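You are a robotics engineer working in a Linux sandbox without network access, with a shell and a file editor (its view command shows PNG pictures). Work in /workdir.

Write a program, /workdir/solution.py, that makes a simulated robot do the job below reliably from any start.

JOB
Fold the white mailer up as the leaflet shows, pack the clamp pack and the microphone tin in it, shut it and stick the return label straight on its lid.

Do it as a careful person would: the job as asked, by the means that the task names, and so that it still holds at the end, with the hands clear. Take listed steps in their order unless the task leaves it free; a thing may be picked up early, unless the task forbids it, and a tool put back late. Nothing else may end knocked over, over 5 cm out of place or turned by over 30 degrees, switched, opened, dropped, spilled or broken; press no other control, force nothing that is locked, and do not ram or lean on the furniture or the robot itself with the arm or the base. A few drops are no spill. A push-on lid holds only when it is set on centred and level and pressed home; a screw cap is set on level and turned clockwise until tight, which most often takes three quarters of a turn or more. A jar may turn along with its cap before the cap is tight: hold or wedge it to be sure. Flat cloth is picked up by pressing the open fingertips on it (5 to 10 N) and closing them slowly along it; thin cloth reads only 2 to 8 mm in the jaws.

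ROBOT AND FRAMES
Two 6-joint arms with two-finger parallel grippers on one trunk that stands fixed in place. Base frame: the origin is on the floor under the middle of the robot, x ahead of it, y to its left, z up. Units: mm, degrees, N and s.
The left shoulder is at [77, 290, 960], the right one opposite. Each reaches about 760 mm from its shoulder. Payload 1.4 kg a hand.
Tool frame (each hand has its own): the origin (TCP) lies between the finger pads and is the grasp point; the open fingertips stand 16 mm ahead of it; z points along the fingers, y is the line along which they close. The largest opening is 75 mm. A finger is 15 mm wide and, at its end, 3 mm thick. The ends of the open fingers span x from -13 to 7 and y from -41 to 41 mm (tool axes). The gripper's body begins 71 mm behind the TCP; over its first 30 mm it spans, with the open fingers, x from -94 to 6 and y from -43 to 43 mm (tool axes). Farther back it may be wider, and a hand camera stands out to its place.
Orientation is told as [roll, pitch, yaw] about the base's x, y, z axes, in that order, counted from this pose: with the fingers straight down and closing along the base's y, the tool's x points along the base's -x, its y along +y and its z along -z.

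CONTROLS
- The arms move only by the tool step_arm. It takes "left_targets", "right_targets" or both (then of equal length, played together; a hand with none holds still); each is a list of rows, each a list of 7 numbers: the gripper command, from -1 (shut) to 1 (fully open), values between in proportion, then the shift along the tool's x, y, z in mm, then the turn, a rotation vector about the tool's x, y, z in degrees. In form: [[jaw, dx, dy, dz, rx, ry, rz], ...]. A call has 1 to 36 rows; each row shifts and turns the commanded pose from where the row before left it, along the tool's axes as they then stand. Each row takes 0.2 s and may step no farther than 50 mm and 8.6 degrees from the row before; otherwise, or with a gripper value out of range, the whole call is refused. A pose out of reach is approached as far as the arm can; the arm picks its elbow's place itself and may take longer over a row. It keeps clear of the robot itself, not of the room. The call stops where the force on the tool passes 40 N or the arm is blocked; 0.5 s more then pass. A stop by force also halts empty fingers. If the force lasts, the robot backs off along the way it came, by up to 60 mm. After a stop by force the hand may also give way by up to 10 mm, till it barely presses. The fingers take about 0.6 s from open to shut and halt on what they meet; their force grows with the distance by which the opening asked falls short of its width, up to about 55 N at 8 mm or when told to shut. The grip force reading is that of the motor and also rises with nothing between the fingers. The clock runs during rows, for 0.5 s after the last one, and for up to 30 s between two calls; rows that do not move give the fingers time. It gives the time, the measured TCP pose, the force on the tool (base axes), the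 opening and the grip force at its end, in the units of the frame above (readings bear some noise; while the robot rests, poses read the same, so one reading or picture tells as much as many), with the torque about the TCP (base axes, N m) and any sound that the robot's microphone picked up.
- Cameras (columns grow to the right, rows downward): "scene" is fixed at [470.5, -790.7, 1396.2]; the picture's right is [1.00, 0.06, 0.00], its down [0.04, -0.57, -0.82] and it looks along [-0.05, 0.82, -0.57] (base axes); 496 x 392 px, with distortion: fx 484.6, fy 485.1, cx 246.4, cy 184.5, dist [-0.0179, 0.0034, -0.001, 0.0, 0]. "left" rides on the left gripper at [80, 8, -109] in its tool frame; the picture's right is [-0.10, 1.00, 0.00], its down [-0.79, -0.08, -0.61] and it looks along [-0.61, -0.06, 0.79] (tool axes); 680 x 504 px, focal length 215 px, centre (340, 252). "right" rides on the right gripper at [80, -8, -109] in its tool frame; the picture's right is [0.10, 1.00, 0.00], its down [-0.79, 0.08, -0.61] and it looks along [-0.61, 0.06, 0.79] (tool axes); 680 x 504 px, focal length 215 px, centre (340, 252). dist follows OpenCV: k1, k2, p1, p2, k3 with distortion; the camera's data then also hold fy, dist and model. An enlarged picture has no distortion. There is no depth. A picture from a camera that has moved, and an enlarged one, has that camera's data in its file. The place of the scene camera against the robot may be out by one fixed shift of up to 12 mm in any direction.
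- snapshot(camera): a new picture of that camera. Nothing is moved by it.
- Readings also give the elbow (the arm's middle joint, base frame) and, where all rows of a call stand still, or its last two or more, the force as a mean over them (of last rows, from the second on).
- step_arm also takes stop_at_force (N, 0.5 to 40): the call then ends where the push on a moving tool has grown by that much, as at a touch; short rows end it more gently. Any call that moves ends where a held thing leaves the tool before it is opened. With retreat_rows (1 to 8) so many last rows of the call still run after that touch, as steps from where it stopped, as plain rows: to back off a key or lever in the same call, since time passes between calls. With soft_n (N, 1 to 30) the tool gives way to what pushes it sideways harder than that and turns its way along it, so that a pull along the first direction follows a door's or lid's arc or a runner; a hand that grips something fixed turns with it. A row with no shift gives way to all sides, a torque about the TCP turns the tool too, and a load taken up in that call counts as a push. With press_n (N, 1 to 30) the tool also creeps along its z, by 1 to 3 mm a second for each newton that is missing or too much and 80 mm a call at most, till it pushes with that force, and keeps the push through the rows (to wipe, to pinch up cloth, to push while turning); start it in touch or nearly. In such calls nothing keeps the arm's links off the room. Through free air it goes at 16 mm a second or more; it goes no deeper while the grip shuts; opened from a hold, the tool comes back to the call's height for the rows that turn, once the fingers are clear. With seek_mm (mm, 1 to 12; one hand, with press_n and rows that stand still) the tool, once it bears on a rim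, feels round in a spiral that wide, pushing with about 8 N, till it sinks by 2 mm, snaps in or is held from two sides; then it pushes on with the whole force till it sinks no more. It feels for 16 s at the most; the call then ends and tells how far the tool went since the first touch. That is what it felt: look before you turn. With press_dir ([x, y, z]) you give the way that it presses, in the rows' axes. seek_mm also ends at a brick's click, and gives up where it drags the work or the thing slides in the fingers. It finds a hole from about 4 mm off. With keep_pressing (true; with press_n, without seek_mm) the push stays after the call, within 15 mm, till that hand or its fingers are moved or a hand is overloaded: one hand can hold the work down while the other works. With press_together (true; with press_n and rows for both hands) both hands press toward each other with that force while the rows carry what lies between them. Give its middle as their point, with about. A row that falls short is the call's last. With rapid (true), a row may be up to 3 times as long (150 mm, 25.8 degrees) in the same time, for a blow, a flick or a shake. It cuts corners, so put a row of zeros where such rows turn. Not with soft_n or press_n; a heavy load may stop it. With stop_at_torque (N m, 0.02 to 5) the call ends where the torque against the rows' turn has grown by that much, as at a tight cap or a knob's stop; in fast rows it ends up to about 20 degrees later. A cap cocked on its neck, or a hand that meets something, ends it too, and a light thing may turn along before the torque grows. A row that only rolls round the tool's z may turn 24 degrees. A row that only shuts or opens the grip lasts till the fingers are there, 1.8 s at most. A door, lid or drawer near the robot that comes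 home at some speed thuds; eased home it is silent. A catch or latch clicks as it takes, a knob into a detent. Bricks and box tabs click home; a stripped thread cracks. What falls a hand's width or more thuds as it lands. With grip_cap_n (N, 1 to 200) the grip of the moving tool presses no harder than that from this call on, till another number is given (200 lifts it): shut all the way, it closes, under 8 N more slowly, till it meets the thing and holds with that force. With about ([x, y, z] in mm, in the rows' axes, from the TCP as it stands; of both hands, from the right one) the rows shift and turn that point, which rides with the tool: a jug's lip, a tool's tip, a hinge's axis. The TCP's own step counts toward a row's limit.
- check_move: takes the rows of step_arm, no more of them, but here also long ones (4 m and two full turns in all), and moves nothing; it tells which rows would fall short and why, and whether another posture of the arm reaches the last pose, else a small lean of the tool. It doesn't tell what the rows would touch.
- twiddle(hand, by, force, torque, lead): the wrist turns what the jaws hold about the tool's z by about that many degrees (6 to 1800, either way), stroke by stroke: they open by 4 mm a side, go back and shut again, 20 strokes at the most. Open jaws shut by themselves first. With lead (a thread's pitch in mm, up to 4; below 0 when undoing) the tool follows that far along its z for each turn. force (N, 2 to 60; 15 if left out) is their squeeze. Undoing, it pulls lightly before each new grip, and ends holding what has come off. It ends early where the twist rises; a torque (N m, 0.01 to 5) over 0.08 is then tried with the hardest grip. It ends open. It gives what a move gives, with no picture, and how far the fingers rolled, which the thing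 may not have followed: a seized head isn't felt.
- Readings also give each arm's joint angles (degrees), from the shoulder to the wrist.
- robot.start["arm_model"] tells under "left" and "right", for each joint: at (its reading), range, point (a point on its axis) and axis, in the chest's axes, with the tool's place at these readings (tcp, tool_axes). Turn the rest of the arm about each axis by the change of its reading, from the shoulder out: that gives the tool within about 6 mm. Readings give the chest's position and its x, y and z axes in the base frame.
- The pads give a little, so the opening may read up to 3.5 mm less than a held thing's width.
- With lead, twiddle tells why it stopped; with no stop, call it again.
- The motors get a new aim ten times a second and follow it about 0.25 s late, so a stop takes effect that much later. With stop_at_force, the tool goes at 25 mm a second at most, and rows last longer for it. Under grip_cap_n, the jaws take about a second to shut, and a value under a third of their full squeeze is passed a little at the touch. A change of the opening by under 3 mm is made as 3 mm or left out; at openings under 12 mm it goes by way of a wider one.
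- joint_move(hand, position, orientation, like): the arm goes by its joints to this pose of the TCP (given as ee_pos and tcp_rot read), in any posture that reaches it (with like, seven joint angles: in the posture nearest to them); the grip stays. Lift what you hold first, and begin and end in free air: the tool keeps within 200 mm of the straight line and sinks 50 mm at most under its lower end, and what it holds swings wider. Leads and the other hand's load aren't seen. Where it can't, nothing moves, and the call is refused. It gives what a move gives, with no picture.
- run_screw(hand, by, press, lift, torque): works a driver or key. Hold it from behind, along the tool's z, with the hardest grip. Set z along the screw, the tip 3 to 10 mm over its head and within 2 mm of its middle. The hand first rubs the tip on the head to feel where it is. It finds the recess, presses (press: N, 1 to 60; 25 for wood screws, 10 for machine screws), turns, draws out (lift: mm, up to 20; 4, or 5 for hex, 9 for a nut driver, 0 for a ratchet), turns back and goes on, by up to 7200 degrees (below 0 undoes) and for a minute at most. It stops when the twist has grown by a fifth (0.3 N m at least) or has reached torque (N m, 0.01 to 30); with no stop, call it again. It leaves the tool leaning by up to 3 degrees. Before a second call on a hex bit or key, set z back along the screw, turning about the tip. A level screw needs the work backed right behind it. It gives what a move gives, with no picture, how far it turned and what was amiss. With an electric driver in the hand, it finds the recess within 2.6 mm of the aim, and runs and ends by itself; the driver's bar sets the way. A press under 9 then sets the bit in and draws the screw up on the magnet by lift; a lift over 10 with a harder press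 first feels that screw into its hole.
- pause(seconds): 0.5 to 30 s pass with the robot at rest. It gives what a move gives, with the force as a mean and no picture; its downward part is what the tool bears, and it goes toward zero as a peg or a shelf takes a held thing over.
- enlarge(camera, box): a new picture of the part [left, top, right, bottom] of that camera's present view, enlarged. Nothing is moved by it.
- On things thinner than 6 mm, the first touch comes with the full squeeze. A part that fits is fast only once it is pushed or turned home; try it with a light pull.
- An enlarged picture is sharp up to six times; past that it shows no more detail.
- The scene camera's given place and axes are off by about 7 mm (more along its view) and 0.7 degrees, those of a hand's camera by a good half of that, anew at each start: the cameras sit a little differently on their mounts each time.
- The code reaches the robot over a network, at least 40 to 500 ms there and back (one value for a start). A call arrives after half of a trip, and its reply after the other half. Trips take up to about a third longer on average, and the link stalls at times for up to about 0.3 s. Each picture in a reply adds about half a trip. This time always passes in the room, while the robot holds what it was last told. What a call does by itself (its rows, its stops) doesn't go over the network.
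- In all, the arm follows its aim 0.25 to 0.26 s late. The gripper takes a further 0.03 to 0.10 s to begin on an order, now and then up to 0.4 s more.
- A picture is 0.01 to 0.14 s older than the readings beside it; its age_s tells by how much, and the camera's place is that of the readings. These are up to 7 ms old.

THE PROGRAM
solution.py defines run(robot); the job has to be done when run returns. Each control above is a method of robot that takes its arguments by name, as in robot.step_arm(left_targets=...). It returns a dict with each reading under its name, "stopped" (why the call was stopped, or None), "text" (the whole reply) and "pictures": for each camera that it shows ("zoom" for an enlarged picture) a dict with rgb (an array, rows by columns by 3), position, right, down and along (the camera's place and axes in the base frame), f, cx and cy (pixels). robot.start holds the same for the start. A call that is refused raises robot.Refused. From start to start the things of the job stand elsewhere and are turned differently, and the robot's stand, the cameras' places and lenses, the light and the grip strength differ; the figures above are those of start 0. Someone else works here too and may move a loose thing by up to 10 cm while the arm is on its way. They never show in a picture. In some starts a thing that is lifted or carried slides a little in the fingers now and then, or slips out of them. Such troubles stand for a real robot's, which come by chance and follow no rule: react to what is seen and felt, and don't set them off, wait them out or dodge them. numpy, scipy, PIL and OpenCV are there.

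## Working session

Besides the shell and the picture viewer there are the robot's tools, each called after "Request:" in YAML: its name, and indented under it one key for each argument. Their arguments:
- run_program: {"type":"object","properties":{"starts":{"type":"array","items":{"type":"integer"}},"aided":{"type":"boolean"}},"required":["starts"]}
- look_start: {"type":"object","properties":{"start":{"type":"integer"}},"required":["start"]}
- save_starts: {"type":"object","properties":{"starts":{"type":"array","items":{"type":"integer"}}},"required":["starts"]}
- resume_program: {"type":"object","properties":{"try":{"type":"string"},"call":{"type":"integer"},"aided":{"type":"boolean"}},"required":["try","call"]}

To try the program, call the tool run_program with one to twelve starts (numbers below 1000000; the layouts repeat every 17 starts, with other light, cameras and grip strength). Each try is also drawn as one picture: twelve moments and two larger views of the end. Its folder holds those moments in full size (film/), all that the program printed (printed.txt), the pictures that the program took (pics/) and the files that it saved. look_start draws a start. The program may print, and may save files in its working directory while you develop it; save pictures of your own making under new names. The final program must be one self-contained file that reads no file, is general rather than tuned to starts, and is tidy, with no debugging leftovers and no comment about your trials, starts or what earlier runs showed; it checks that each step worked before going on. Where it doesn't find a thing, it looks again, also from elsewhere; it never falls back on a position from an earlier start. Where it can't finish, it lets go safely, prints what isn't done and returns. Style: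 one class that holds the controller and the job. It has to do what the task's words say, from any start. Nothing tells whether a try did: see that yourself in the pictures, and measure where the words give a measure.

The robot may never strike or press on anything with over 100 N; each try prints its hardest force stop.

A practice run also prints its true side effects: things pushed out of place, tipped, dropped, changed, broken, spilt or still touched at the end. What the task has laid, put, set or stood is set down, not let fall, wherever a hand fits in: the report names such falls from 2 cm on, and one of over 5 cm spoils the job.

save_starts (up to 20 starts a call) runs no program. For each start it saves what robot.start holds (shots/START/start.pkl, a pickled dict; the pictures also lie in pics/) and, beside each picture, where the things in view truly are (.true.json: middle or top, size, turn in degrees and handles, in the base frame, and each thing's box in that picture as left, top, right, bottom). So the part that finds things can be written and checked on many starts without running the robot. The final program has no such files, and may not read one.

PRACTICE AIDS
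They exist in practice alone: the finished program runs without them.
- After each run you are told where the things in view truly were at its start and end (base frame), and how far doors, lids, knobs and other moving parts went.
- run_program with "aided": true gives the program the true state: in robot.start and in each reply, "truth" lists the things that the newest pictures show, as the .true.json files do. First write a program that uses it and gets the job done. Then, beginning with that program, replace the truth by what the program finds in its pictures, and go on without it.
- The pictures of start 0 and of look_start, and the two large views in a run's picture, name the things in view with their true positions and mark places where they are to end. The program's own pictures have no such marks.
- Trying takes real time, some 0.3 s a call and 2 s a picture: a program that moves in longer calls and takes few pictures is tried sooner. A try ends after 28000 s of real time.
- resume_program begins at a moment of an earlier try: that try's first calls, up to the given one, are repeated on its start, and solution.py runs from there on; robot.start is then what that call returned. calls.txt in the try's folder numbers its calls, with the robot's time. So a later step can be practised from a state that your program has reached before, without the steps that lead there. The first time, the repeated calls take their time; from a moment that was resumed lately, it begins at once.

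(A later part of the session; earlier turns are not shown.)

```bash
cd /workdir; sed -n 1,260p dev/fold.py
```

```text
    # ---------------------------------------------------------------- poses in the mailer's frame

    def pose(self, place, R, force=(0, 0, 0), lever=(0, 0, 0)):
        """A pose of the tips from a place and a force in the mailer's axes; the force acts `lever` away from them."""
        force = self.box_R @ np.array(force, float)
        return self.at(*place), R, np.r_[force, np.cross(self.box_R @ np.array(lever, float) / 1000, force)]

    def turned(self, R, w):
        return self.box_R @ turn(*w) @ self.box_R.T @ R

    def slanted(self, hand, outward, back, roll=0.0):
        """The hand leans to its own side and toward the front; its camera faces the front, or with roll 90 that side."""
        return self.box_R @ turn(-SIDE[hand] * outward) @ turn(y=-back) @ turn(z=-SIDE[hand] * roll) @ DOWN

    def roomy(self, near, far):
        """A lean toward the robot, which has to be the less the nearer to it the mailer lies."""
        return np.interp(self.box_p[0], [340, 375], [near, far])

    def aside(self, hand, *rolls):
        """Put the hand out of the way, turned to each of these rolls in turn; with no roll its camera overlooks the mailer."""
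        self.go(hand, *[self.pose((-10, SIDE[hand] * 210, 135), self.slanted(hand, 20, 5, roll)) for roll in rolls], step=40, rest=1)
        self.anchor(hand)

    def outside(self, panel, spot, angles, behind=4.0):
        """Where a fingertip stands that touches the outside of a panel at a spot of the flat blank, and the way it pushes."""
        M, t = self.frame(panel, angles)
        return M @ np.r_[spot, CARD / 2 - behind] + t, M[:, 2]

    def stiffness(self, hand, way):
        """The force per millimetre with which the arm resists a push along this direction."""
        points, axes = self.chain(hand, self.joints(hand))[2:]
        levers = np.cross(axes, (self.tip(hand)[0] - points) / 1000) @ way
        return 1e-3 / (levers ** 2 / STIFFNESS).sum()

    def sweep(self, hand, path, stops, force, most=10.0):
        """Push a panel through these angles, the harder the more the fingertip lags; path(angle) is place, way, orientation."""
        for a, b in zip(stops, stops[1:] + stops[-1:] * 2):
            steps = [path(angle) for angle in np.linspace(a, b, int(abs(b - a) / 12) + 2)[1:]]
            self.go(hand, *[(*self.pose(place, R, force * way), *jaw) for place, way, R, *jaw in steps], step=15, rest=1)
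            way = self.box_R @ steps[-1][1]
            lag = (self.goal[hand][0] - self.tip(hand)[0]) @ way
            if b == stops[-1]: self.say('sweep %.0f %.1fN lag %.0f' % (b, force, lag), hand)  # dev
            if any(np.linalg.norm(self.goal[h][0] - self.tip(h)[0]) > 24 + 8 * (h == hand) for h in HANDS):
                raise RuntimeError('the mailer gave way instead of its crease')
            if b == stops[-1] and lag < 3:
                break
            force = np.clip(force + 0.9 * lag * self.stiffness(hand, way), 0, most)
        return force

    def hold(self, hand, u, v, R, force=18.0, jaw=0.0):
        """Press the mailer to the table with shut fingertips."""
        down = self.touch(hand, *self.pose((u, v, CARD), R, -force * UP))
        self.go(hand, self.pose((u, v, 100), R), down[0], jaw=jaw, rest=1)
        self.settle(hand, *down[0], within=3, tries=1)
        self.confirm(hand)
        self.go(hand, *down[1:])

    def lift(self, hand, height=100.0):
        p, R = self.tip(hand)[0], self.goal[hand][1]
        self.go(hand, (p, R), (np.r_[p[:2], TABLE + height], R))

    # ---------------------------------------------------------------- the flat blank

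    def cage(self, hand, diagonal, route, press):
        """The poses in which a fingertip comes down, feels its way into a corner of the blank and leads it along a route, or None."""
        flip = SIDE[hand] * np.array([diagonal, 1, 0])
        places = [self.at(*(flip * c)) for c in ((72, 150, 0), (70, 140, 0), (68, 132, 0), (62, 131, 0))]
        places += [p + R @ (flip * [56, 130, 0]) for p, R in route]
        for lean, roll in product((5, 12, -8, 20, -20, 28, 36, 44), (0, -80 * SIDE[hand], 80 * SIDE[hand])):
            poses = [(p + UP, self.stance(hand, p, lean, 0, roll), press * np.r_[0.55 * unit(p - last - 1e-3 * UP)[:2], -1])
                     for p, last in zip(places, places[:1] + places)]
            poses = [(poses[0][0] + z * UP, poses[0][1]) for z in (90, 16)] + poses
            if self.reaches(hand, poses + [(poses[-1][0] + 70 * UP, poses[-1][1])]):
                return poses
        return None

    def steer(self, target, heading, press):
        """Slide the flat blank to a place and a heading, caged between two fingertips in opposite corners."""
        swing = turn_of(self.box_R)[2] - heading
        route, better = self.route(target, np.clip(swing, -60, 60)), 1 if (swing > 0) == (abs(swing) > 12) else -1
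        for share, diagonal in product((1, 2, 3), (better, -better)):
            poses = {h: self.cage(h, diagonal, route[:1 + len(route) // share], press) for h in HANDS}
            if all(poses.values()):
                break
        else:
            raise RuntimeError('the corners of the blank are out of reach')
        self.log('   diagonal', diagonal, better, share)
        self.move(**{h: poses[h][:2] for h in HANDS}, jaw=dict.fromkeys(HANDS, 0), rest=1)
        for h in HANDS:
            self.settle(h, *poses[h][1], within=2.5)
        self.confirm(*HANDS)
        self.move(**{h: self.touch(h, *poses[h][2]) + poses[h][3:] for h in HANDS}, rest=1)
        for _ in range(2):
            self.say('steered', *HANDS)
            lag = {h: (poses[h][-1][0] - self.tip(h)[0]) * [1, 1, 0] for h in HANDS}
            if 4 < max(map(np.linalg.norm, lag.values())) < 45:
                self.move(**{h: [(self.goal[h][0] + lag[h], *poses[h][-1][1:])] for h in HANDS}, step=8, rest=1)
        self.move(**{h: [(self.tip(h)[0] + z * UP, self.goal[h][1]) for z in (0, 12, 70)] for h in HANDS}, rest=1)

    def prise(self, hand):
        """Raise the front wall off the table: one finger, the heel, bears on the base while the other, the toe, lifts the edge.

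        Close to the robot the push has to slant forward, or the pose that it is commanded with would meet the robot's body.
        """
        def on_toe(u, angle, force, z=0.0):
            lever = turn(y=angle) @ [-OPEN / 2, 0, 0]
            return self.pose([u, SIDE[hand] * 45, z] - lever, self.turned(R, (0, angle, 0)), force, lever)

        def on_heel(angle, width, press, share=0.9):
            lever = turn(y=angle) @ [width / 2, 0, 0]
            force = press * np.array([slant * np.interp(angle, [11, 28], [1, 0]), 0, -1])
            return self.pose([width - 109, SIDE[hand] * 45, CARD] - lever, self.turned(R, (0, angle, 0)), force, share * lever)

        slant = 0.0
        for tilt, lean in product((44, 40, 36), (19, 24, 14, 9)):
            R = self.slanted(hand, lean, 0, 90)
            if not self.hindrance(hand, [on_toe(-116, -8, -4 * UP)]) and not self.hindrance(hand, [on_heel(tilt + 1, 66, 28)]):
                break
        down = self.touch(hand, *on_toe(-116, -8, -4 * UP))
        self.go(hand, on_toe(-116, -8, 0 * UP, 60), down[0], jaw=OPEN, rest=1, grip_cap_n=200)
        self.settle(hand, *down[0], within=1.5, tries=2)
        self.confirm(hand)
        press = min(30, 98 * self.stiffness(hand, UP))
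        while slant < 0.25 and self.hindrance(hand, [on_heel(-2.3, OPEN, press + 2, 0.2)]):
            slant += 0.04
        self.go(hand, *self.touch(hand, *on_toe(-116, -8, -4 * UP))[1:], on_toe(-107, -8, (1, 0, -4)), on_toe(-107, -3, (1, 0, -6)),
                on_heel(-2.3, OPEN, press, 0.2), step=5)
        self.go(hand, jaw=0, rest=2, grip_cap_n=0.43 * press)
        width = self.width(hand)
        self.say('pinch %d %d %.2f %.0fN %.0fN' % (tilt, lean, slant, press, self.state[hand + '_grasp_force']), hand)
        if width < 55:
            raise RuntimeError('the finger has slid over the edge')
        self.go(hand, *[on_heel(a, width, press) for a in np.r_[4, np.linspace(11, tilt, 5)]], swing=8.3)
        self.say('tilt %.0fN' % self.state[hand + '_grasp_force'], hand)
        self.go(hand, (*on_heel(tilt - 5, OPEN, 8), OPEN), jaw=self.width(hand) + 3, grip_cap_n=200, rest=1)
        p, tilted = on_heel(tilt - 6, OPEN, 0)[:2]
        self.go(hand, (p, tilted), (p + 60 * UP, R))

    # ---------------------------------------------------------------- walls and ears

    def raise_front(self):
        self.aside('right', 45)
        self.hold('left', 22, 42, self.slanted('left', 39, 0, 90), 26)
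        R = self.slanted('right', 27, self.roomy(0, 8), 85)

        def wall(angle):
            edge, way = self.outside('front', (-109, -45), {'front': angle}, 2)
            face = self.outside('front', (-51.4 - 43, -45), {'front': angle})[0]
            return (edge - [0, 0, 16], unit(way + [0.4, 0, 0]), R) if angle < 75 else (face, way, R)

        self.go('right', self.pose((-105, -50, 70), R), self.pose((-120, -46, 30), R), self.pose((-120, -46, 14), R), jaw=0, rest=1)
        self.go('right', self.pose((-114, -46, 5), R), self.pose(wall(22)[0], R, (1.5, 0, 0)), step=5)
        force = self.sweep('right', wall, [22, 50, 90, 115, 138], 4)
        for force in np.arange(force + 3, 28, 3.5):
            u, _, z = self.local(self.tip('right')[0])
            place, way, _ = wall(max(135, np.degrees(np.arctan2(z - 1.5, -51.4 - u)) + 9))
            self.go('right', self.pose(place, R, force * way), rest=2)
            self.say('flat %d' % force, 'right')
            if np.linalg.norm(self.state['right_ft_force']) > 29:
                break
        self.go('right', self.pose(place, R, force * way), rest=12)
        self.say('flat', 'right')
        self.go('right', *[self.pose(wall(a)[0], R) for a in np.linspace(145, 76, 6)], step=20)
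        self.lift('right')
        self.lift('left')
        self.angle.update({'front': 95, 'left front ear': -42, 'right front ear': -42})

    def tilted(self, hand, place, R, press, back, tilt):
        """The pose of a hand that holds the mailer and has rolled it about the lower edge on that hand's side."""
        place = place + back * unit(UP - self.box_R.T @ R[:, 2])
        edge, roll = np.array([0, SIDE[hand] * 90.0, 0]), (-SIDE[hand] * tilt, 0, 0)
        return self.pose(edge + turn(*roll) @ (place - edge), self.turned(R, roll), -press * UP)

    def by_front(self, hand, angle, press=0.0, back=0.0, tilt=0.0, lean=24.0):
        """The pose of a hand that holds the front wall at this angle."""
        R = self.turned(self.slanted(hand, lean, 0, 90), (0, angle - 90, 0))
        place = self.outside('front', (-72 - lean / 3, SIDE[hand] * (57 - 0.38 * lean)), {'front': angle}, 0)[0]
        return self.tilted(hand, place, R, press, back, tilt)

    def by_rim(self, hand, angle, press=0.0, back=0.0):
        """The pose of a hand that holds the front wall and keeps out of the way of the lid."""
        return self.by_front(hand, angle, press, back, lean=42)

    def by_ear(self, hand, angle, press=0.0, back=0.0, tilt=0.0, ear=88.0, lean=-38.0):
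        """The pose of a hand that holds the back wall at this angle by its ear."""
        R = self.turned(self.slanted(hand, 90 - ear, lean), (0, -angle, 0))
        panel = hand + ' back ear'
        place = self.outside(panel, (81, SIDE[hand] * 104), {'back': angle, panel: ear}, 0)[0]
        return self.tilted(hand, place, R, press, back, tilt)

    def by_side(self, hand, angle=90.0, press=0.0, back=0.0, tilt=0.0):
        """The pose of a hand that holds the double wall on its side."""
        R = self.slanted(hand, 0, 53)
        return self.tilted(hand, np.array([2, SIDE[hand] * 80, 33]), R, press, back, tilt)

    def grip(self, hand, by, angle, jaw=40.0):
        """Take hold of a panel; by(hand, angle) is the pose for it."""
        way = [by(hand, angle, back=back) for back in (80, 45)]
        self.go(hand, *(way if self.track(hand, way, 40, 8) else way[1:]), jaw=jaw, rest=1)
        self.settle(hand, *by(hand, angle, back=45)[:2], within=3, tries=1)
        if not self.grips:
            self.confirm(hand)
        self.go(hand, by(hand, angle), step=15, rest=1)
        self.clamp(hand, by)

    def clamp(self, hand, by):
        self.go(hand, jaw=0, rest=2)
        self.grips[hand] = by
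        self.say('gripped', hand)
        if self.width(hand) < 1:
            raise RuntimeError('the fingers missed the card')

    def carry(self, hand, angle, target):
        """Slide the mailer, which this hand holds, to a place and square to the robot."""
        place = self.local(self.tip(hand)[0])
        self.box_p, self.box_R = target, np.eye(3)
        p, R = self.at(*place), self.grips[hand](hand, angle)[1]
        self.go(hand, (p, R), step=10, rest=1)
        self.settle(hand, p, R, within=4)
        self.box_p = self.box_p + (self.tip(hand)[0] - p) * [1, 1, 0]
        self.say('carried', hand)

    def release(self, hand, angle=90.0):
        by = self.grips.pop(hand, None)
        if by:
            self.go(hand, by(hand, angle), jaw=30, rest=2)
            self.go(hand, by(hand, angle, back=45), by(hand, angle, back=80))

    def fold_ear(self, hand, end, top=180):
        side, panel = SIDE[hand], '%s %s ear' % (hand, end)
        start = self.angle[panel]
        stances = {'front': ([12, 25, 36, 36, 32], [self.roomy(9, 18), self.roomy(9, 14), 8, -5, -18], [95, 85, 35, 0, 0]),
                   'back': ([33, 33, 34, 34, 25], [3, 3, 3, 6, 10], [0, 0, 0, 0, 0])}[end]

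        def ear(angle, behind=5.0):
            R = self.slanted(hand, *[np.interp(angle, [-40, 0, 60, 110, 160], a) for a in stances])
            return *self.outside(panel, (80 if end == 'back' else -73, side * 116), {**self.angle, panel: angle}, behind), R

        p, _, R = ear(start, 16)
        away = -self.box_R.T @ R[:, 2]
        self.go(hand, self.pose(p + 40 * away + 65 * UP, R), self.pose(p + 40 * away + 15 * UP, R), self.pose(p, R), jaw=0)
        self.sweep(hand, ear, [start] + [a for a in (10, 60, 120, 160) if a > start + 25] + [top], 1.5, 4)
        p, way, R = ear(top)
        away = -self.box_R.T @ R[:, 2]
        self.go(hand, self.pose(p, R), self.pose(p - 12 * way, R), self.pose(p - 15 * way + 75 * away, R))
        self.angle[panel] = 92

    def crease_ear(self, hand, holder):
        """Bend a back ear up, which the holder offers by tilting the mailer."""
        def astride(lean, v, z, jaw):
            return *self.pose((80, SIDE[hand] * v, z), self.slanted(hand, lean, 10)), jaw

        by_ear = partial(self.by_ear, lean=10)
        self.go(holder, self.by_front(holder, 90, 1, tilt=18), rest=1)
        self.go(hand, astride(45, 160, 130, OPEN), astride(50, 138, 84, OPEN), rest=1)
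        self.go(hand, astride(50, 118, 60, OPEN), astride(50, 96, 54, OPEN), step=12)
        self.go(hand, astride(45, 98, 56, 0), step=1, rest=3)
        self.say('pinched', hand)
        self.move(**{holder: [self.by_front(holder, 90, 3)], hand: [by_ear(hand, 0, ear=70)]}, step=10, swing=4, rest=1)
```

```bash
cd /workdir; sed -n 261,500p dev/fold.py
```

```text
        self.go(hand, by_ear(hand, 0, 1, ear=102), rest=1)
        self.say('bent', hand)
        self.go(hand, by_ear(hand, 0, ear=75), by_ear(hand, 0, ear=55))
        self.go(hand, by_ear(hand, 0, ear=55), jaw=30, rest=1)
        self.go(hand, by_ear(hand, 0, back=70, ear=55))
        self.angle[hand + ' back ear'] = 52

    def lift_back(self, hand):
        """Raise the back wall by an ear; from flat the wrist needs two grips for it."""
        start = self.angle['back']
        if start < 18:
            by_ear = partial(self.by_ear, lean=np.interp(self.box_p[0], [350, 385], [-8, 0]))
            self.grip(hand, by_ear, start, 36)
            self.go(hand, *[by_ear(hand, a, 3, ear=90) for a in np.linspace(start, 60, 8)], rest=1)
            self.say('lifted', hand)
            start = 27
            self.go(hand, *[by_ear(hand, a, ear=90) for a in np.linspace(52, start, 4)])
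            self.go(hand, jaw=30, rest=2)
            self.go(hand, self.by_ear(hand, start), rest=1)
            self.clamp(hand, self.by_ear)
        else:
            self.grip(hand, self.by_ear, start, 36)
        self.go(hand, *[self.by_ear(hand, a, 3) for a in np.linspace(start, 85, 8)], rest=1)
        self.angle['back'] = 85
        self.say('swung', hand)

    def at_side(self, hand, v, z, lean, jaw, force=(0, 0), finger=-1, u=-9):
        """The pose in which one fingertip (1: the inner, -1: the outer) stands at v and z, on the hand's side of the mailer."""
        side = SIDE[hand]
        place = np.array([u, side * v, z]) + finger * (turn(-side * lean) @ [0, side, 0]) * jaw / 2
        R = self.turned(self.slanted(hand, lean, np.interp(v, [105, 170], [30, 15])), (0, 0, 1.5 * side * min(lean, 0)))
        return *self.pose(place, R, (0, side * force[0], force[1])), jaw

    def astride(self, hand, top, inner, reach, low, force):
        """The outer fingertip leans on the outer wall, `low` above the table; the other bears on the inner wall."""
        angles = {hand + ' outer': 90, hand + ' top': top, hand + ' inner': inner}
        _, v, z = self.outside(hand + ' inner', (0, SIDE[hand] * (147.1 + reach)), angles, 1.5)[0]
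        across, up = 85 - SIDE[hand] * v, z - low
        return self.at_side(hand, 85, low, np.degrees(np.arctan2(up, across)), np.hypot(across, up), force)

    def raise_side(self, hand, tilt):
        """Raise a side wall from below, while the other hand tilts the mailer, get astride it and crease its top strip."""
        side, holder = SIDE[hand], OTHER[hand]
        by, finger = self.grips[holder], partial(self.at_side, hand, finger=1, u=-16)

        def flap(outer, top, lean, jaw, force):
            p, way = self.outside(hand + ' inner', (0, side * 186), {hand + ' outer': outer, hand + ' top': top}, 3)
            return finger(side * p[1], p[2], lean, jaw, force * way[1:] * [side, 1])

        end = 295 * np.array([np.cos(np.radians(tilt - 2)), np.sin(np.radians(tilt - 2))]) - [90, 0]
        self.go(holder, by(holder, 94, 4), by(holder, 94, 4, tilt=tilt), rest=1)
        self.say('tilted', holder)
        self.go(hand, *[finger(end[0] + v, end[1] + z, 50, 0) for v, z in ((34, 40), (22, -26), (-18, -34))], step=20)
        self.say('under', hand)
        self.move(**{holder: [by(holder, 85, 7)], hand: [finger(*((175, 28) if tilt < 15 else (140, 56)), 50, 0, (-0.5, 0.5))]},
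                  step=8, swing=4, rest=1)
        self.say('down', hand)
        self.go(hand, finger(132, 62, 50, 0, (-1, 1)), finger(104, 90, 52, 0, (-1, 1)), flap(88, 20, 55, 10, 1.5), step=15)
        self.go(holder, by(holder, 92, 7))
        self.angle.update({'back': 90, hand + ' outer': 88, hand + ' top': 20, hand + ' inner': 15})
        self.say('a', hand)
        self.see([self.view(hand)], hand + ' outer')
        if self.angle[hand + ' outer'] < 50:
            raise RuntimeError('the side wall has not come up')
        self.go(hand, flap(90, 35, 58, 60, 2.5), self.astride(hand, 35, 18, 38, 34, (-4, -2)), step=10, rest=1)
        self.say('b', hand)
        self.go(hand, self.astride(hand, 60, 25, 28, 37, (-3, -4)), self.astride(hand, 85, 20, 18, 40, (-2, -6)), swing=3, rest=2)
        self.say('d', hand)

    def catch_side(self, hand):
        """Get astride a side wall that has sprung back half rolled, and push it upright."""
        holder = OTHER[hand]
        self.go(holder, self.grips[holder](holder, 86, 7))
        self.go(hand, *[self.at_side(hand, v, z, 39, 50) for v, z in ((175, 85), (150, 55))], step=20)
        self.go(hand, *[self.at_side(hand, v, z, 39, 50, (-f, 0)) for v, z, f in ((126, 30, 0), (105, 30, 1), (88, 35, 3))], step=8)
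        self.go(holder, self.grips[holder](holder, 92, 7))
        self.say('a', hand)
        self.go(hand, self.at_side(hand, 85, 43, 45, 36, (-3, 0)), step=5)
        self.say('d', hand)

    def roll_side(self, hand, tilt):
        """Roll the inner wall of a side over the ears and close the fingers on it, so that its tab drops into the slot."""
        fingers, clicks = partial(self.at_side, hand), self.clicks
        if self.angle[hand + ' top'] + self.angle[hand + ' inner'] < 45:
            self.raise_side(hand, tilt)
        else:
            self.catch_side(hand)
        self.go(hand, self.astride(hand, 90, 40, 30, 33, (-2, -3)), fingers(88, 25, -8, 33, (-1, -1)), swing=4, rest=1)
        self.say('f', hand)
        self.go(hand, fingers(88, 24, -8, 24, (-1, 0)), fingers(88, 24, -7, 14, (-1, 0)), fingers(86, 24, -2, 10), swing=1, rest=2)
        self.say('i', hand)
        self.go(hand, fingers(85, 24, 3, 10, (0, -8)), swing=3, rest=2)
        self.say('j', hand)
        self.seat_tab(hand, clicks)
        self.angle.update({hand + ' outer': 90, hand + ' top': 84, hand + ' inner': 96})

    def seat_tab(self, hand, clicks):
        """Ease the fingers and stroke the inner wall down with them, till its tab clicks."""
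        fingers = partial(self.at_side, hand)
        for jaw in (11, 10, 12):
            if self.clicks > clicks:
                break
            self.go(hand, fingers(86, 28, 0, 15), rest=2)
            self.say('eased', hand)
            self.go(hand, fingers(86, 26, 3, jaw), rest=1)
            self.say('closed', hand)
            self.go(hand, fingers(85, 18, 5, jaw, (0, -4)), step=3, rest=2)
            self.say('k', hand)

    def squeeze(self, hand):
        """Squeeze a double wall till its tab stands over the slot."""
        self.go(hand, self.pose((-9, SIDE[hand] * 80, 24), self.slanted(hand, 1, 30)), jaw=0, rest=4, grip_cap_n=22)
        self.say('squeezed', hand)
        self.go(hand, jaw=30, rest=2, grip_cap_n=200)
        self.say('open', hand)

    def press_home(self, hand):
        """Press on the top of a double wall, so that its tab goes home in the slot."""
        side, R = SIDE[hand], self.slanted(hand, 52, 25)
        self.go(hand, self.pose((-9, side * 68, 95), R), jaw=0, rest=1)
        self.go(hand, *self.touch(hand, *self.pose((-9, side * 66, 60), R, (0, 0, -12))), jaw=0, rest=3)
        self.say('pressed', hand)
        self.lift(hand, 110)

    # ---------------------------------------------------------------- the lid

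    def by_wing(self, hand, angle, press=0.0, back=0.0):
        """The pose of a hand that holds a wing of the upright lid at this angle."""
        R = self.turned(self.slanted(hand, 52, 0, 90), (0, 0, SIDE[hand] * angle))
        place = self.outside(hand + ' wing', (163, SIDE[hand] * 92), {'back': 90, hand + ' wing': angle}, 0)[0]
        return self.tilted(hand, place, R, press, back, 0)

    def by_flap(self, hand, angle, press=0.0, back=0.0):
        """The pose of a hand that holds the tuck flap of the upright lid at this angle; the lid leans back as it bends."""
        lid = -0.14 * angle
        R = self.turned(self.slanted(hand, 30, 0, 90), (0, -angle - lid, 0))
        place = self.outside('flap', (225, SIDE[hand] * 46), {'back': 90, 'lid': lid, 'flap': angle}, 0)[0]
        return self.tilted(hand, place, R, press, back, 0)

    def crease(self, hand, by, angle):
        """Take a flat panel between the fingers, bend it to this angle and let it spring back."""
        self.grip(hand, by, 0, 50)
        self.go(hand, *[by(hand, a) for a in np.linspace(0, angle, 10)], rest=1)
        self.say('bent', hand)
        self.go(hand, *[by(hand, a) for a in np.linspace(angle - 10, angle / 2, 4)])
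        self.release(hand, angle / 2)

    def fold_wing(self, hand):
        """Push a creased wing round with the front finger, the other being behind the lid, and pinch it flat."""
        side = SIDE[hand]

        def finger(u, v, jaw, force=0.0):
            return *self.pose((u + jaw / 2, side * v, 110), self.slanted(hand, np.interp(v, [50, 100], [64, 52]), 0, 90), (0, -side * force, 0)), jaw

        p, R = finger(26, 120, 44)[:2]
        self.go(hand, (p + self.box_R @ [-5, side * 25, 35], R), finger(26, 120, 44), jaw=44, rest=1)
        self.settle(hand, p, R, within=2.5, tries=2)
        self.go(hand, finger(24, 85, 44, 0.5), finger(23, 65, 42, 2.5), finger(26, 45, 34, 2.5), step=12, rest=1)
        self.say('pushed', hand)
        self.go(hand, finger(38, 36, 20, 1), finger(48, 34, 0), step=4, rest=3)
        self.say('flat', hand)
        self.go(hand, finger(30, 42, 30), finger(28, 70, 34), finger(28, 120, 34), step=15)
        self.go(hand, (p + self.box_R @ [0, side * 40, 45], R))
        self.angle[hand + ' wing'] = 91

    def back_up(self, hand):
        """Stand two fingertips behind the back wall, the lower one on the table, so that the mailer cannot slide away."""
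        side, R = SIDE[hand], self.slanted(hand, 45, 0)
        lever = np.array([0, side * 20.0, -20])
        place = np.array([64, side * 25, 2]) - lever
        self.go(hand, self.pose((90, side * 150, 120), R), self.pose((78, side * 12, 45), R), jaw=56, rest=1)
        self.settle(hand, self.at(*place) + 8 * UP, R, within=1.5, tries=2)
        self.go(hand, *self.touch(hand, *self.pose(self.local(self.goal[hand][0]) - 8 * UP, R, -8 * UP, lever))[2:], rest=1)
        self.say('block', hand)

    def corner(self, hand, lid, flap, pitch, jaw):
        """The pose with the front fingertip on the tuck flap and the other one behind or on the lid."""
        place = self.outside('flap', (245.5, 0), {'back': 90, 'lid': lid, 'flap': flap}, 1.5)[0] + turn(y=-pitch) @ [jaw / 2, 0, 2]
        return *self.pose(place, self.turned(self.slanted(hand, 34, 0, 90), (0, -pitch, 0))), jaw

    def fold_flap(self, hand):
        """Push the creased flap down till it makes a corner with the lid, and pinch that corner."""
        start = np.array([self.angle['lid'], self.angle['flap'], max(self.angle['lid'] - 8, 0)])
        lid = max(start[0] - 8, 20)
        end = np.array([lid, TUCK_BEND - 2, lid - 24])
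        p, R = self.corner(hand, *start, TUCK_JAW + 15)[:2]
        self.go(hand, (p + self.box_R @ [0, SIDE[hand] * 120, 25], R), (p + 25 * UP, R), jaw=TUCK_JAW + 15, rest=1)
        self.settle(hand, p + 15 * UP, R, within=2)
        self.confirm(hand)
        self.guide(hand, [self.corner(hand, *step, TUCK_JAW + 15) for step in np.linspace(start, end, 8)]
                   + [self.corner(hand, *end, TUCK_JAW + spare) for spare in (15, 7, 0)])
        self.angle.update({'lid': lid, 'flap': TUCK_BEND})
        self.say('pinched', hand)

    def lead_in(self, hand):
        """Lower the lid by that corner, the wrist turning with it, and watch that the flap passes inside the front wall."""
        place, jaw, aim, flap = (self.box_p, self.box_R), TUCK_JAW, self.angle['lid'], 0
        while True:
            self.see([self.view(hand)], 'lid', 'flap', play=24)
            self.say('lid %d' % aim, hand)
            lid = self.angle['lid']
            flap = max(self.angle['flap'], flap - 4) if lid > 58 else self.angle['flap']
            if lid > 64 and flap > 98 and self.tip(hand)[0][2] < TABLE + 90:
                return
            if flap < (96 if lid > 58 else 80) or aim > 76:
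                raise RuntimeError('the flap does not go into the mailer')
            if flap < np.interp(lid, [30, 45, 55, 62], [106, TUCK_BEND, TUCK_BEND, 102]):
                jaw -= 3
            steps = aim + np.array([5, 10] if lid < 42 else [3] if lid > 50 and flap < 104 else [4])
            self.box_p, self.box_R = place
            self.guide(hand, [self.corner(hand, step, TUCK_BEND + 4, step - 24, jaw) for step in steps])
            self.angle.update({'lid': lid + steps[-1] - aim, 'flap': flap})
            aim = steps[-1]

    def on_lid(self, hand, angle, press=0.0):
        place = self.outside('lid', (158.6, SIDE[hand] * 42), {'back': 90, 'lid': angle}, 2)[0]
        return self.pose(place, self.slanted(hand, 30, 8), -press * UP)

    def press_lid(self, hand, other=None):
        """Set the fingertips on the lid, so that the other hand can let go of it, and press it home."""
        p, R, load = self.on_lid(hand, self.angle['lid'], 4)
        self.go(hand, (p + self.box_R @ [10, SIDE[hand] * 20, 50], R), *self.touch(hand, p, R, load), jaw=0, rest=1)
        self.say('taken', hand)
        if other:
            p, R = self.tip(other)[0], self.goal[other][1]
            self.go(other, (p - 15 * R[:, 2], R, [], 45), (p - 45 * R[:, 2] + 35 * UP, R), step=10)
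        for press in (6, 10, 15):
            self.go(hand, self.on_lid(hand, 90, press), step=5, rest=2)
            self.say('press', hand)
        self.lift(hand, 130)
        self.angle.update({'lid': 90, 'flap': 88})
```

```bash
cd /workdir; cat dev/job.py
```

```text
    # ---------------------------------------------------------------- packing

    def pick(self, hand, name, attempt):
        """Take a thing with the hand leaning as it has to in the mailer; returns its width and the pose it is taken in."""
        p, yaw = self.find_thing(hand, name)
        away, round_ = self.stance(hand, p), len(THINGS[name][0]) > 4
        if round_:
            grips = [(turn_of(away @ DOWN)[2] + a, 48) for a in (0, 45, -45, 80, -80)]
        else:
            grips = sorted([(yaw + a, 56 if a % 180 else 40) for a in (0, 90, 180, 270)],
                           key=lambda g: np.linalg.norm(turn_of(away.T @ turn(z=g[0]) @ DOWN)) + 3 * g[1])
        grips = [(turn(z=bearing) @ turn(y=-lean) @ DOWN, width) for lean in (PACKING_LEAN, 20, 38) for bearing, width in grips]
        grips = (grip for grip in grips if self.reaches(hand, [(p + z * UP, grip[0]) for z in (100, -16, 40)]))
        grips = list(islice(grips, 1 + attempt // 2))
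        if not grips:
            raise RuntimeError('the %s is out of reach' % name)
        R, width = grips[-1]
        self.go(hand, (p + 90 * UP, R), (p + 30 * UP, R), jaw=min(width + 26, OPEN), rest=1)
        self.settle(hand, p + 30 * UP, R, within=2)
        near, turned = self.refind(hand, name, p, yaw)
        R = R if round_ else turn(z=turned) @ R
        self.go(hand, *[(self.goal[hand][0] + near - p - z * UP, R) for z in (15, 36)], step=6, rest=1)
        self.settle(hand, near - 12 * UP, R, within=2, tries=2)
        self.go(hand, jaw=0, rest=2, grip_cap_n=12)
        self.say('picked', hand)
        if abs(self.width(hand) - width) > 6:
            raise RuntimeError('the fingers missed the %s' % name)
        return self.width(hand), (near - 12 * UP, R)

    def set_down(self, hand, p, R):
        self.go(hand, (p + 23 * UP, R), *self.touch(hand, p, R, -4 * UP), step=12, rest=1)
        self.say('set', hand)
        self.go(hand, jaw=self.width(hand) + 10, rest=2, grip_cap_n=200)
        p, back = self.tip(hand)[0], -R[:, 2] * [1, 1, 0]
        self.go(hand, (p, R), (p + 10 * back + 40 * UP, R), (p + 30 * back + 110 * UP, R), step=15, rest=1)

    def put_in(self, hand, name, v, attempt):
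        """Carry a thing low to the mailer and set it down in it; if the hand is stopped, the thing is put back."""
        width, (home, taken) = self.pick(hand, name, attempt)
        R = self.slanted(hand, 0, np.degrees(np.arccos(-taken[2, 2])))
        try:
            self.lift(hand, 45)
            for path in ([(-6, SIDE[hand] * 175, 50)], [(-6, SIDE[hand] * 140, 88), (-6, v, 88)]):
                self.go(hand, *[self.pose(place, R) for place in path], step=20, rest=1)
                self.say('carried', hand)
                if self.width(hand) < width - 8:
                    raise RuntimeError('the %s has slipped out of the fingers' % name)
            self.settle(hand, *self.goal[hand][:2], within=2)
            self.set_down(hand, self.goal[hand][0] * [1, 1, 0] + (TABLE + 7) * UP, R)
        except RuntimeError:
            if self.jaw[hand] < 5 and self.width(hand) > 10:
                self.lift(hand, 95)
                self.go(hand, (home + 85 * UP, taken), step=20)
                self.set_down(hand, home, taken)
            raise

    def pack(self, name, v):
        for attempt in range(6):
            self.attempt(self.put_in, 'left', name, v, attempt)
            if self.is_packed(name, self.inspect()):
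                return
        raise RuntimeError('the %s is not in the mailer' % name)

    # ---------------------------------------------------------------- the label

    @staticmethod
    def label_pinch(middle, yaw, lean, R):
        """The poses in which the lower finger lifts the label's free end round the feeder's edge and the upper one closes on it."""
        forward, _, back = turn(y=-lean).T
        wide, poses = np.interp(lean, [22, 45], [72, 42]), []
        for bend, gap, jaw in [(0, 7, wide), *[(bend, -6, wide) for bend in np.linspace(0, 90 - lean, 4)], (90 - lean, -2, 0)]:
            tip = turn(y=bend) @ [-24, 0, 0] - [18.5, 0, 0] - 16 * back - gap * forward
            poses.append((middle + turn(z=yaw) @ (tip + jaw / 2 * forward), R, [], jaw))
        return poses

    def take_label(self, hand):
        """Pinch the end of the label that stands out from its feeder and peel it off; returns the hand's stance to it."""
        middle, yaw = self.find_label(hand)
        for lean, twist, skew in sorted(product((45, 38, 30, 22), (0, 8, 16, 24), (0, 10)), key=lambda s: 3 * s[1] + s[2] - 2 * s[0]):
            R, back = turn(z=yaw) @ turn(y=-lean) @ turn(x=-skew) @ turn(z=90 - twist) @ DOWN, turn(z=yaw) @ turn(y=-lean) @ UP
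            pinch = self.label_pinch(middle, yaw, lean, R)
            p, jaw = pinch[0][0] + 30 * back, pinch[0][3]
            if self.reaches(hand, [(p + 40 * UP, R), (p, R), *pinch, (pinch[-1][0] + 85 * UP, R)]):
                break
        else:
            raise RuntimeError('the label is out of reach')
        self.log('   stance', lean, twist, skew)
        self.go(hand, (p + 40 * UP, R), (p, R), jaw=jaw, rest=1)
        self.settle(hand, p, R, within=2)
        middle, turned = self.refind(hand, 'return label', middle, yaw)
        pinch = self.label_pinch(middle, yaw + turned, lean, R)
        self.go(hand, (pinch[0][0] + self.goal[hand][0] - self.tip(hand)[0], R), step=10, rest=1)
        self.settle(hand, *pinch[0][:2], within=2, tries=2)
        self.say('beside', hand)
        self.go(hand, *pinch[1:-1], step=3, rest=1)
        self.say('bent', hand)
        self.go(hand, pinch[-1], step=2.5, rest=2)
        self.say('pinch', hand)
        self.go(hand, *[(pinch[-1][0] + turn(z=yaw) @ [-8, 0, z], R) for z in (20, 70)], step=8)
        return turn(y=-45) @ turn(x=-skew) @ turn(z=90) @ DOWN

    def show_label(self, hand, stance):
        """Show the label to the other hand's camera; returns how far it reaches past the tips, its offset and a truer stance."""
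        R = self.box_R @ stance
        self.go(hand, self.pose((-10, SIDE[hand] * 150, 170), R))
        sheet = self.box_R @ turn(y=-45) @ np.array([[0, 0, 1], [0, 1, 0], [-1, 0, 0]])
        for roll in (-70, -55, -40, 0):
            pose = self.pose((-12, SIDE[hand] * 15, LID_TOP + 100), turn(*(roll * -sheet[:, 0])) @ R)
            if self.reaches(hand, [pose]):
                self.go(hand, pose, rest=1)
                p, shown = self.tip(hand)
                axes = shown @ R.T @ sheet
                picture = self.look_at(OTHER[hand], p + 30 * axes[:, 0], 85)
                score, middle, skew = self.match(picture, 'return label', p + 30 * axes[:, 0], 25, 1, range(-25, 26), axes)
                along, across, _ = turn(z=-skew) @ ((middle - p) @ axes)
                self.log('   held %.2f %d %.0f %.0f %d' % (score, roll, along, across, skew))
                if score > 0.27:
                    return along + 42.5, across, self.box_R.T @ turn(*(-skew * sheet[:, 2])) @ R
        raise RuntimeError('the label is not in the fingers')

    def stick_label(self, hand):
        """Lay the label on the lid from its far end, hold it there with the other hand and let go."""
        other = OTHER[hand]
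        length, v, stance = self.show_label(hand, self.take_label(hand))
        self.go(hand, self.pose((-12, 0, LID_TOP + 90), self.box_R @ stance), rest=1)
        self.see([self.view(other)])
        R, slopes = self.box_R @ stance, np.radians([65, 48, 35, 20, 6])
        arc = [self.pose((45 - length * np.cos(a), -v, LID_TOP + length * np.sin(a)), R) for a in slopes]
        self.go(hand, arc[0], step=8, rest=1)
        self.settle(hand, *arc[0][:2], within=1.5)
        self.say('over', hand)
        self.go(hand, *[(p + self.goal[hand][0] - arc[0][0], R) for p, *_ in arc[1:]], step=5, rest=1)
        self.say('laid', hand)
        finger = self.slanted(other, 52, -12, 45)
        self.go(other, self.pose((18, SIDE[other] * 60, 140), finger), self.pose((18, 0, LID_TOP + 20), finger), jaw=0, rest=1)
        self.settle(other, *self.goal[other][:2], within=3, tries=1)
        self.go(other, *self.touch(other, *self.pose((18, 0, LID_TOP + 2), finger, -6 * UP)), rest=2)
        self.go(hand, jaw=12, rest=2)
        self.go(hand, self.pose((-55, 0, LID_TOP + 16), R), self.pose((-75, 0, LID_TOP + 36), R), step=6)
        self.go(hand, self.pose((-60, SIDE[hand] * 110, 130), R))
        self.aside(hand, 0)
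        self.lift(other, 120)

    def label_on_lid(self):
        """The turn of the label on the lid, told by the strokes of its print; None if the lid is bare."""
        pictures = self.inspect('lid')[1::2]
        grid = np.stack(np.meshgrid(np.arange(-40, 43, 0.4), np.arange(-52, 52, 0.4), LID_TOP + 0.5, indexing='ij'), -1)[:, :, 0]
        ink = strokes = 0
        for picture in pictures:
            level = np.nan_to_num(self.sample(self.tones(picture)[0][..., 1], self.project(picture, grid @ self.box_R.T + self.box_p)))
            along, across = np.gradient(level / np.median(level))
            ink += np.mean(np.hypot(along, across) > 0.04) / len(pictures)
            strokes += np.sum((along + 1j * across) ** 4)
        self.log('   on lid %.3f' % ink, np.angle(strokes, deg=True) / 4)
        return np.angle(strokes, deg=True) / 4 if ink > 0.02 else None

    def smooth_label(self, hand):
        """Press the label down all over."""
        R = self.slanted(hand, 12, 10, 0)
        self.go(hand, self.pose((0, 0, 120), R), self.pose((0, 0, LID_TOP + 16), R), jaw=24, rest=1)
        self.settle(hand, *self.goal[hand][:2], within=2, tries=2)
        for u in (0, 17, 34, -17, -34):
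            self.go(hand, *self.touch(hand, *self.pose((u, 0, LID_TOP + 2), R, -7 * UP)), rest=2)
            self.go(hand, self.pose((u, 0, LID_TOP + 14), R))
        self.lift(hand, 120)

    def label(self):
        for _ in range(4):
            self.attempt(self.stick_label, 'right')
            if self.label_on_lid() is not None:
                self.attempt(self.smooth_label, 'left')
                skew = self.label_on_lid()
                if skew is None or abs(skew) > 6 or self.angle['lid'] < 84:
                    break
                return
        raise RuntimeError('the label is not straight on the shut lid')

    # ---------------------------------------------------------------- the job

    def inspect(self, *doubtful):
        """Put the free hands aside and look at the mailer, twice with each if panels are in doubt; returns the pictures."""
        pictures = []
        for h in sorted(HANDS, key=lambda h: abs(self.local(self.tip(h)[0])[1])):
            if h not in self.grips:
                rolled = abs(self.box_R[:, 1] @ self.goal[h][1][:, 0]) > 0.4
                if doubtful:
                    self.aside(h, *([80] if rolled else [0, 80]))
                    pictures.append(self.view(h))
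                self.aside(h, *([80, 0] if rolled and not doubtful else [0]))
                pictures.append(self.view(h))
        self.see(pictures, *doubtful)
        return pictures

    def let_go(self, *hands):
        """Open the fingers and draw the hands back the way that they came, a hand that holds the mailer last."""
        for h in sorted(hands, key=lambda h: h in self.grips):
            self.grips.pop(h, None)
            p, R = self.tip(h)
            back = unit(UP - R[:, 2])
            for step in (dict(jaw=min(OPEN, self.width(h) + 25), rest=2, grip_cap_n=200), dict(step=15)):
                with suppress(RuntimeError):
                    self.go(h, (p + ('step' in step) * max(60, (TABLE + 130 - p[2]) / back[2]) * back, R), **step)

    def attempt(self, step, *arguments, hands=HANDS):
        """Run a step; if it meets with trouble, these hands let go."""
        try:
            step(*arguments)
            return True
        except RuntimeError as trouble:
            print('trouble:', trouble)
            self.say('trouble in %s: %s' % (getattr(step, '__name__', ''), trouble), *HANDS)
            self.let_go(*hands)
            return False

    def check(self, *doubtful):
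        """Look at these panels; if the mailer cannot be made out, let go of it and look again with both hands."""
        if not self.attempt(self.inspect, *doubtful):
            self.inspect(*doubtful)

    def achieve(self, panel, least, step, *arguments, tries=4, also=()):
        """Repeat a step till the pictures show the panel at this angle at least."""
        for _ in range(tries):
            self.attempt(step, *arguments)
            self.check(panel, *also)
            self.say('> ' + panel)
            if self.angle[panel] >= least:
                return
        raise RuntimeError('the %s is not folded' % panel)

    def steady(self, hand, by, place):
        """Have this hand, and no other, hold the mailer by its front wall, at this place."""
        if OTHER[hand] in self.grips or self.grips.get(hand, by) not in (self.by_front, self.by_rim):
            for h in list(self.grips):
                self.release(h)
            self.inspect()
        if hand not in self.grips:
            self.aside(hand, 80)
            self.grip(hand, by, self.angle['front'])
        elif self.grips[hand] != by:
            self.go(hand, self.grips[hand](hand, 90), jaw=26, rest=2)
            self.go(hand, by(hand, 90), rest=1)
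            self.clamp(hand, by)
        self.bring(hand, 90, place)

    def bring(self, hand, angle, place):
        if np.linalg.norm(place - self.box_p) > 12 or abs(turn_of(self.box_R)[2]) > 4:
            self.carry(hand, angle, place)
            self.inspect()

    def take_bearings(self):
        for _ in range(3):
            self.locate_blank()
            if self.attempt(self.calibrate):
                return
        raise RuntimeError('the hands cannot be gauged against the blank')

    def working_place(self):
        """A place and a heading for the flat blank; where it has to lie close to the robot, a turn makes room for the right hand."""
        for heading in (0, 12, 22):
            place = self.place_for(378, -8, yaw=heading)
            if place[0] + 2 * heading > 355:
                break
        return place, heading

    def lies_at(self, place, heading, slack):
        return np.linalg.norm(place - self.box_p) < slack and abs(turn_of(self.box_R)[2] - heading) < slack / 3

    def place_blank(self):
        """Steer the flat blank to the working place, unless it lies there."""
        for press in (6, 7, 9, 11, 7, 11):
            self.log('target', self.working_place(), 'from', self.box_p, turn_of(self.box_R)[2])
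            if self.lies_at(*self.working_place(), 18):
                return
            self.attempt(self.steer, *self.working_place(), press)
            self.locate_blank()
        if not self.lies_at(*self.working_place(), 30):
            raise RuntimeError('the blank cannot be brought to the working place')

    def prise_front(self):
        if not self.lies_at(*self.working_place(), 30):
            self.place_blank()
        self.prise('right')
        self.angle['front'] = 20

    def front_ear(self, hand):
        holder, place = OTHER[hand], self.place_for(378, -8)
        by = self.by_front if place[0] > 345 else self.by_rim
        self.steady(holder, by, place)
        self.go(holder, by(holder, 82, 6))
        self.angle['front'] = 82
        self.fold_ear(hand, 'front')
        self.go(holder, by(holder, 90, 3))
        self.angle['front'] = 90

    def back_ear(self, hand):
        spots = [(u, -220) for u in (80, 130, 180)] * (hand == 'right')
        self.steady(OTHER[hand], self.by_front, self.place_for(378, -8, hand=spots))
        if self.angle[hand + ' back ear'] < 25:
            self.crease_ear(hand, OTHER[hand])
        else:
            self.fold_ear(hand, 'back')

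    def raise_back(self):
        if 'right' in self.grips:
            self.let_go('right')
            self.inspect('back')
        self.steady('left', self.by_rim, self.place_for(352, -8))
        self.go('left', self.by_rim('left', 90, 5))
        self.inspect('back')
        self.lift_back('right')
        self.release('left')

    def hold_for_side(self, hand):
        """Hold the mailer where this hand can roll its wall: for the left one by a back ear, then by the latched left wall."""
        if hand == 'left':
            if self.grips.get('right') != self.by_ear:
                self.achieve('back', 72, self.raise_back)
                self.bring('right', 85, self.place_for(390, -8, back=100))
            return
        place = self.place_for(384, 35, back=100, left=100)
        if self.grips.get('left') != self.by_side and self.box_p[0] < min(365, place[0] - 12):
            if 'right' not in self.grips:
                self.steady('right', self.by_front, place)
            self.bring('right', 89, place)
        if 'right' in self.grips:
            self.release('right')
            self.inspect()
        if self.grips.get('left') != self.by_side:
            self.grip('left', self.by_side, 90, 30)
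        self.bring('left', 90, place)

    def close_side(self, hand, tilt):
        """Roll a side wall over its ears and work it till its tab clicks into the slot."""
        holder, clicks = OTHER[hand], self.clicks
        outer, top, inner = panels = [hand + ' ' + panel for panel in ('outer', 'top', 'inner')]
        for _ in range(6):
            if sum(self.angle[panel] for panel in panels) < 225:
                ready = self.attempt(self.hold_for_side, hand) and self.attempt(self.roll_side, hand, tilt, hands=[hand])
            else:
                ready = holder in self.grips or self.attempt(self.steady, holder, self.by_front, self.place_for(384, 0, 100, 100))
                ready = ready and self.attempt(self.over_side, hand, hands=[hand])
            if ready:
                self.attempt(self.latch, hand, clicks, hands=[hand])
            if self.clicks > clicks:
                self.angle.update({'front': 89, 'back': 89, hand + ' front ear': 89, hand + ' back ear': 89, outer: 90, top: 82, inner: 98})
                self.check(outer)
            else:
                self.check(*['back'] * (holder not in self.grips), *panels)
            self.say('> ' + outer)
            if self.clicks > clicks and self.angle[outer] > 82:
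                return
        raise RuntimeError('the %s wall is not latched' % hand)

    def over_side(self, hand):
        self.go(hand, self.pose((-12, SIDE[hand] * 80, 100), self.slanted(hand, 0, 30)), jaw=44)

    def latch(self, hand, clicks):
        self.squeeze(hand)
        self.go(hand, self.pose((0, SIDE[hand] * 80, 100), self.slanted(hand, 0, 30)))
        if self.clicks == clicks:
            self.press_home(hand)

    def wing(self, hand):
        holder = OTHER[hand]
        self.steady(holder, self.by_rim, self.place_for(388, 42, back=100, left=100, right=100))
        self.go(holder, self.by_rim(holder, 90, 6))
        self.aside(hand, 80)
        if self.angle[hand + ' wing'] < 25:
            self.crease(hand, self.by_wing, 102)
            self.angle[hand + ' wing'] = 50
        else:
            self.fold_wing(hand)

    def over_flap(self):
        """Hold the mailer with the left hand and bring the right one above the upright lid; returns its pose."""
        self.steady('left', self.by_rim, self.place_for(388, 42, back=100, left=100, right=100))
        self.go('left', self.by_rim('left', 90, 6))
        self.aside('right', 80)
        high = self.pose((40, -130, 225), self.slanted('right', 40, 0, 90))
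        self.go('right', high)
        return high

    def crease_flap(self):
        high = self.over_flap()
        self.crease('right', self.by_flap, 92)
        self.angle['flap'] = 45
        self.go('right', high)

    def shut(self):
        if self.grips:
            self.release('left')
            self.inspect('lid', 'flap')
        if self.angle['lid'] > 62:
            return self.press_lid('left')
        self.back_up('left')
        self.aside('right', 0, 80)
        self.fold_flap('right')
        self.lead_in('right')
        p, R = self.tip('left')[0], self.goal['left'][1]
        self.go('left', (p, R), (p + self.box_R @ [12, 0, 10], R), self.pose((78, 50, 110), R))
        self.press_lid('left', 'right')

    def fold_up(self):
        self.take_bearings()
        self.place_blank()
        self.take_bearings()
        self.achieve('front', 10, self.prise_front, tries=6)
        self.achieve('front', 84, self.raise_front, also=('left front ear', 'right front ear'))
        for hand in HANDS[::-1]:
            self.achieve(hand + ' front ear', 84, self.front_ear, hand)
        for hand in HANDS:
            self.achieve(hand + ' back ear', 84, self.back_ear, hand, tries=6)
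        self.close_side('left', 13)
        self.close_side('right', 24)
        self.attempt(self.release, 'left')
        self.check()

    def close_lid(self):
        for hand in HANDS:
            self.achieve(hand + ' wing', 82, self.wing, hand, tries=6)
        self.achieve('flap', 25, self.crease_flap)
        self.achieve('lid', 85, self.shut, tries=3, also=('flap',))

    def work(self):
        steps = [('fold the mailer up', self.fold_up), ('pack the clamp pack', partial(self.pack, 'clamp pack', -29)),
                 ('pack the microphone tin', partial(self.pack, 'microphone tin', 28)), ('shut the mailer', self.close_lid),
                 ('stick the label on', self.label)]
        try:
            while steps:
                steps[0][1]()
                steps.pop(0)
        except RuntimeError as trouble:
            print('Stopped: %s. Not done: %s.' % (trouble, ', '.join(name for name, _ in steps)))
            self.say('STOPPED %s' % trouble)
            self.let_go(*HANDS)
        for h in HANDS:
            self.attempt(partial(self.go, h, self.park(h), step=40), hands=())
```

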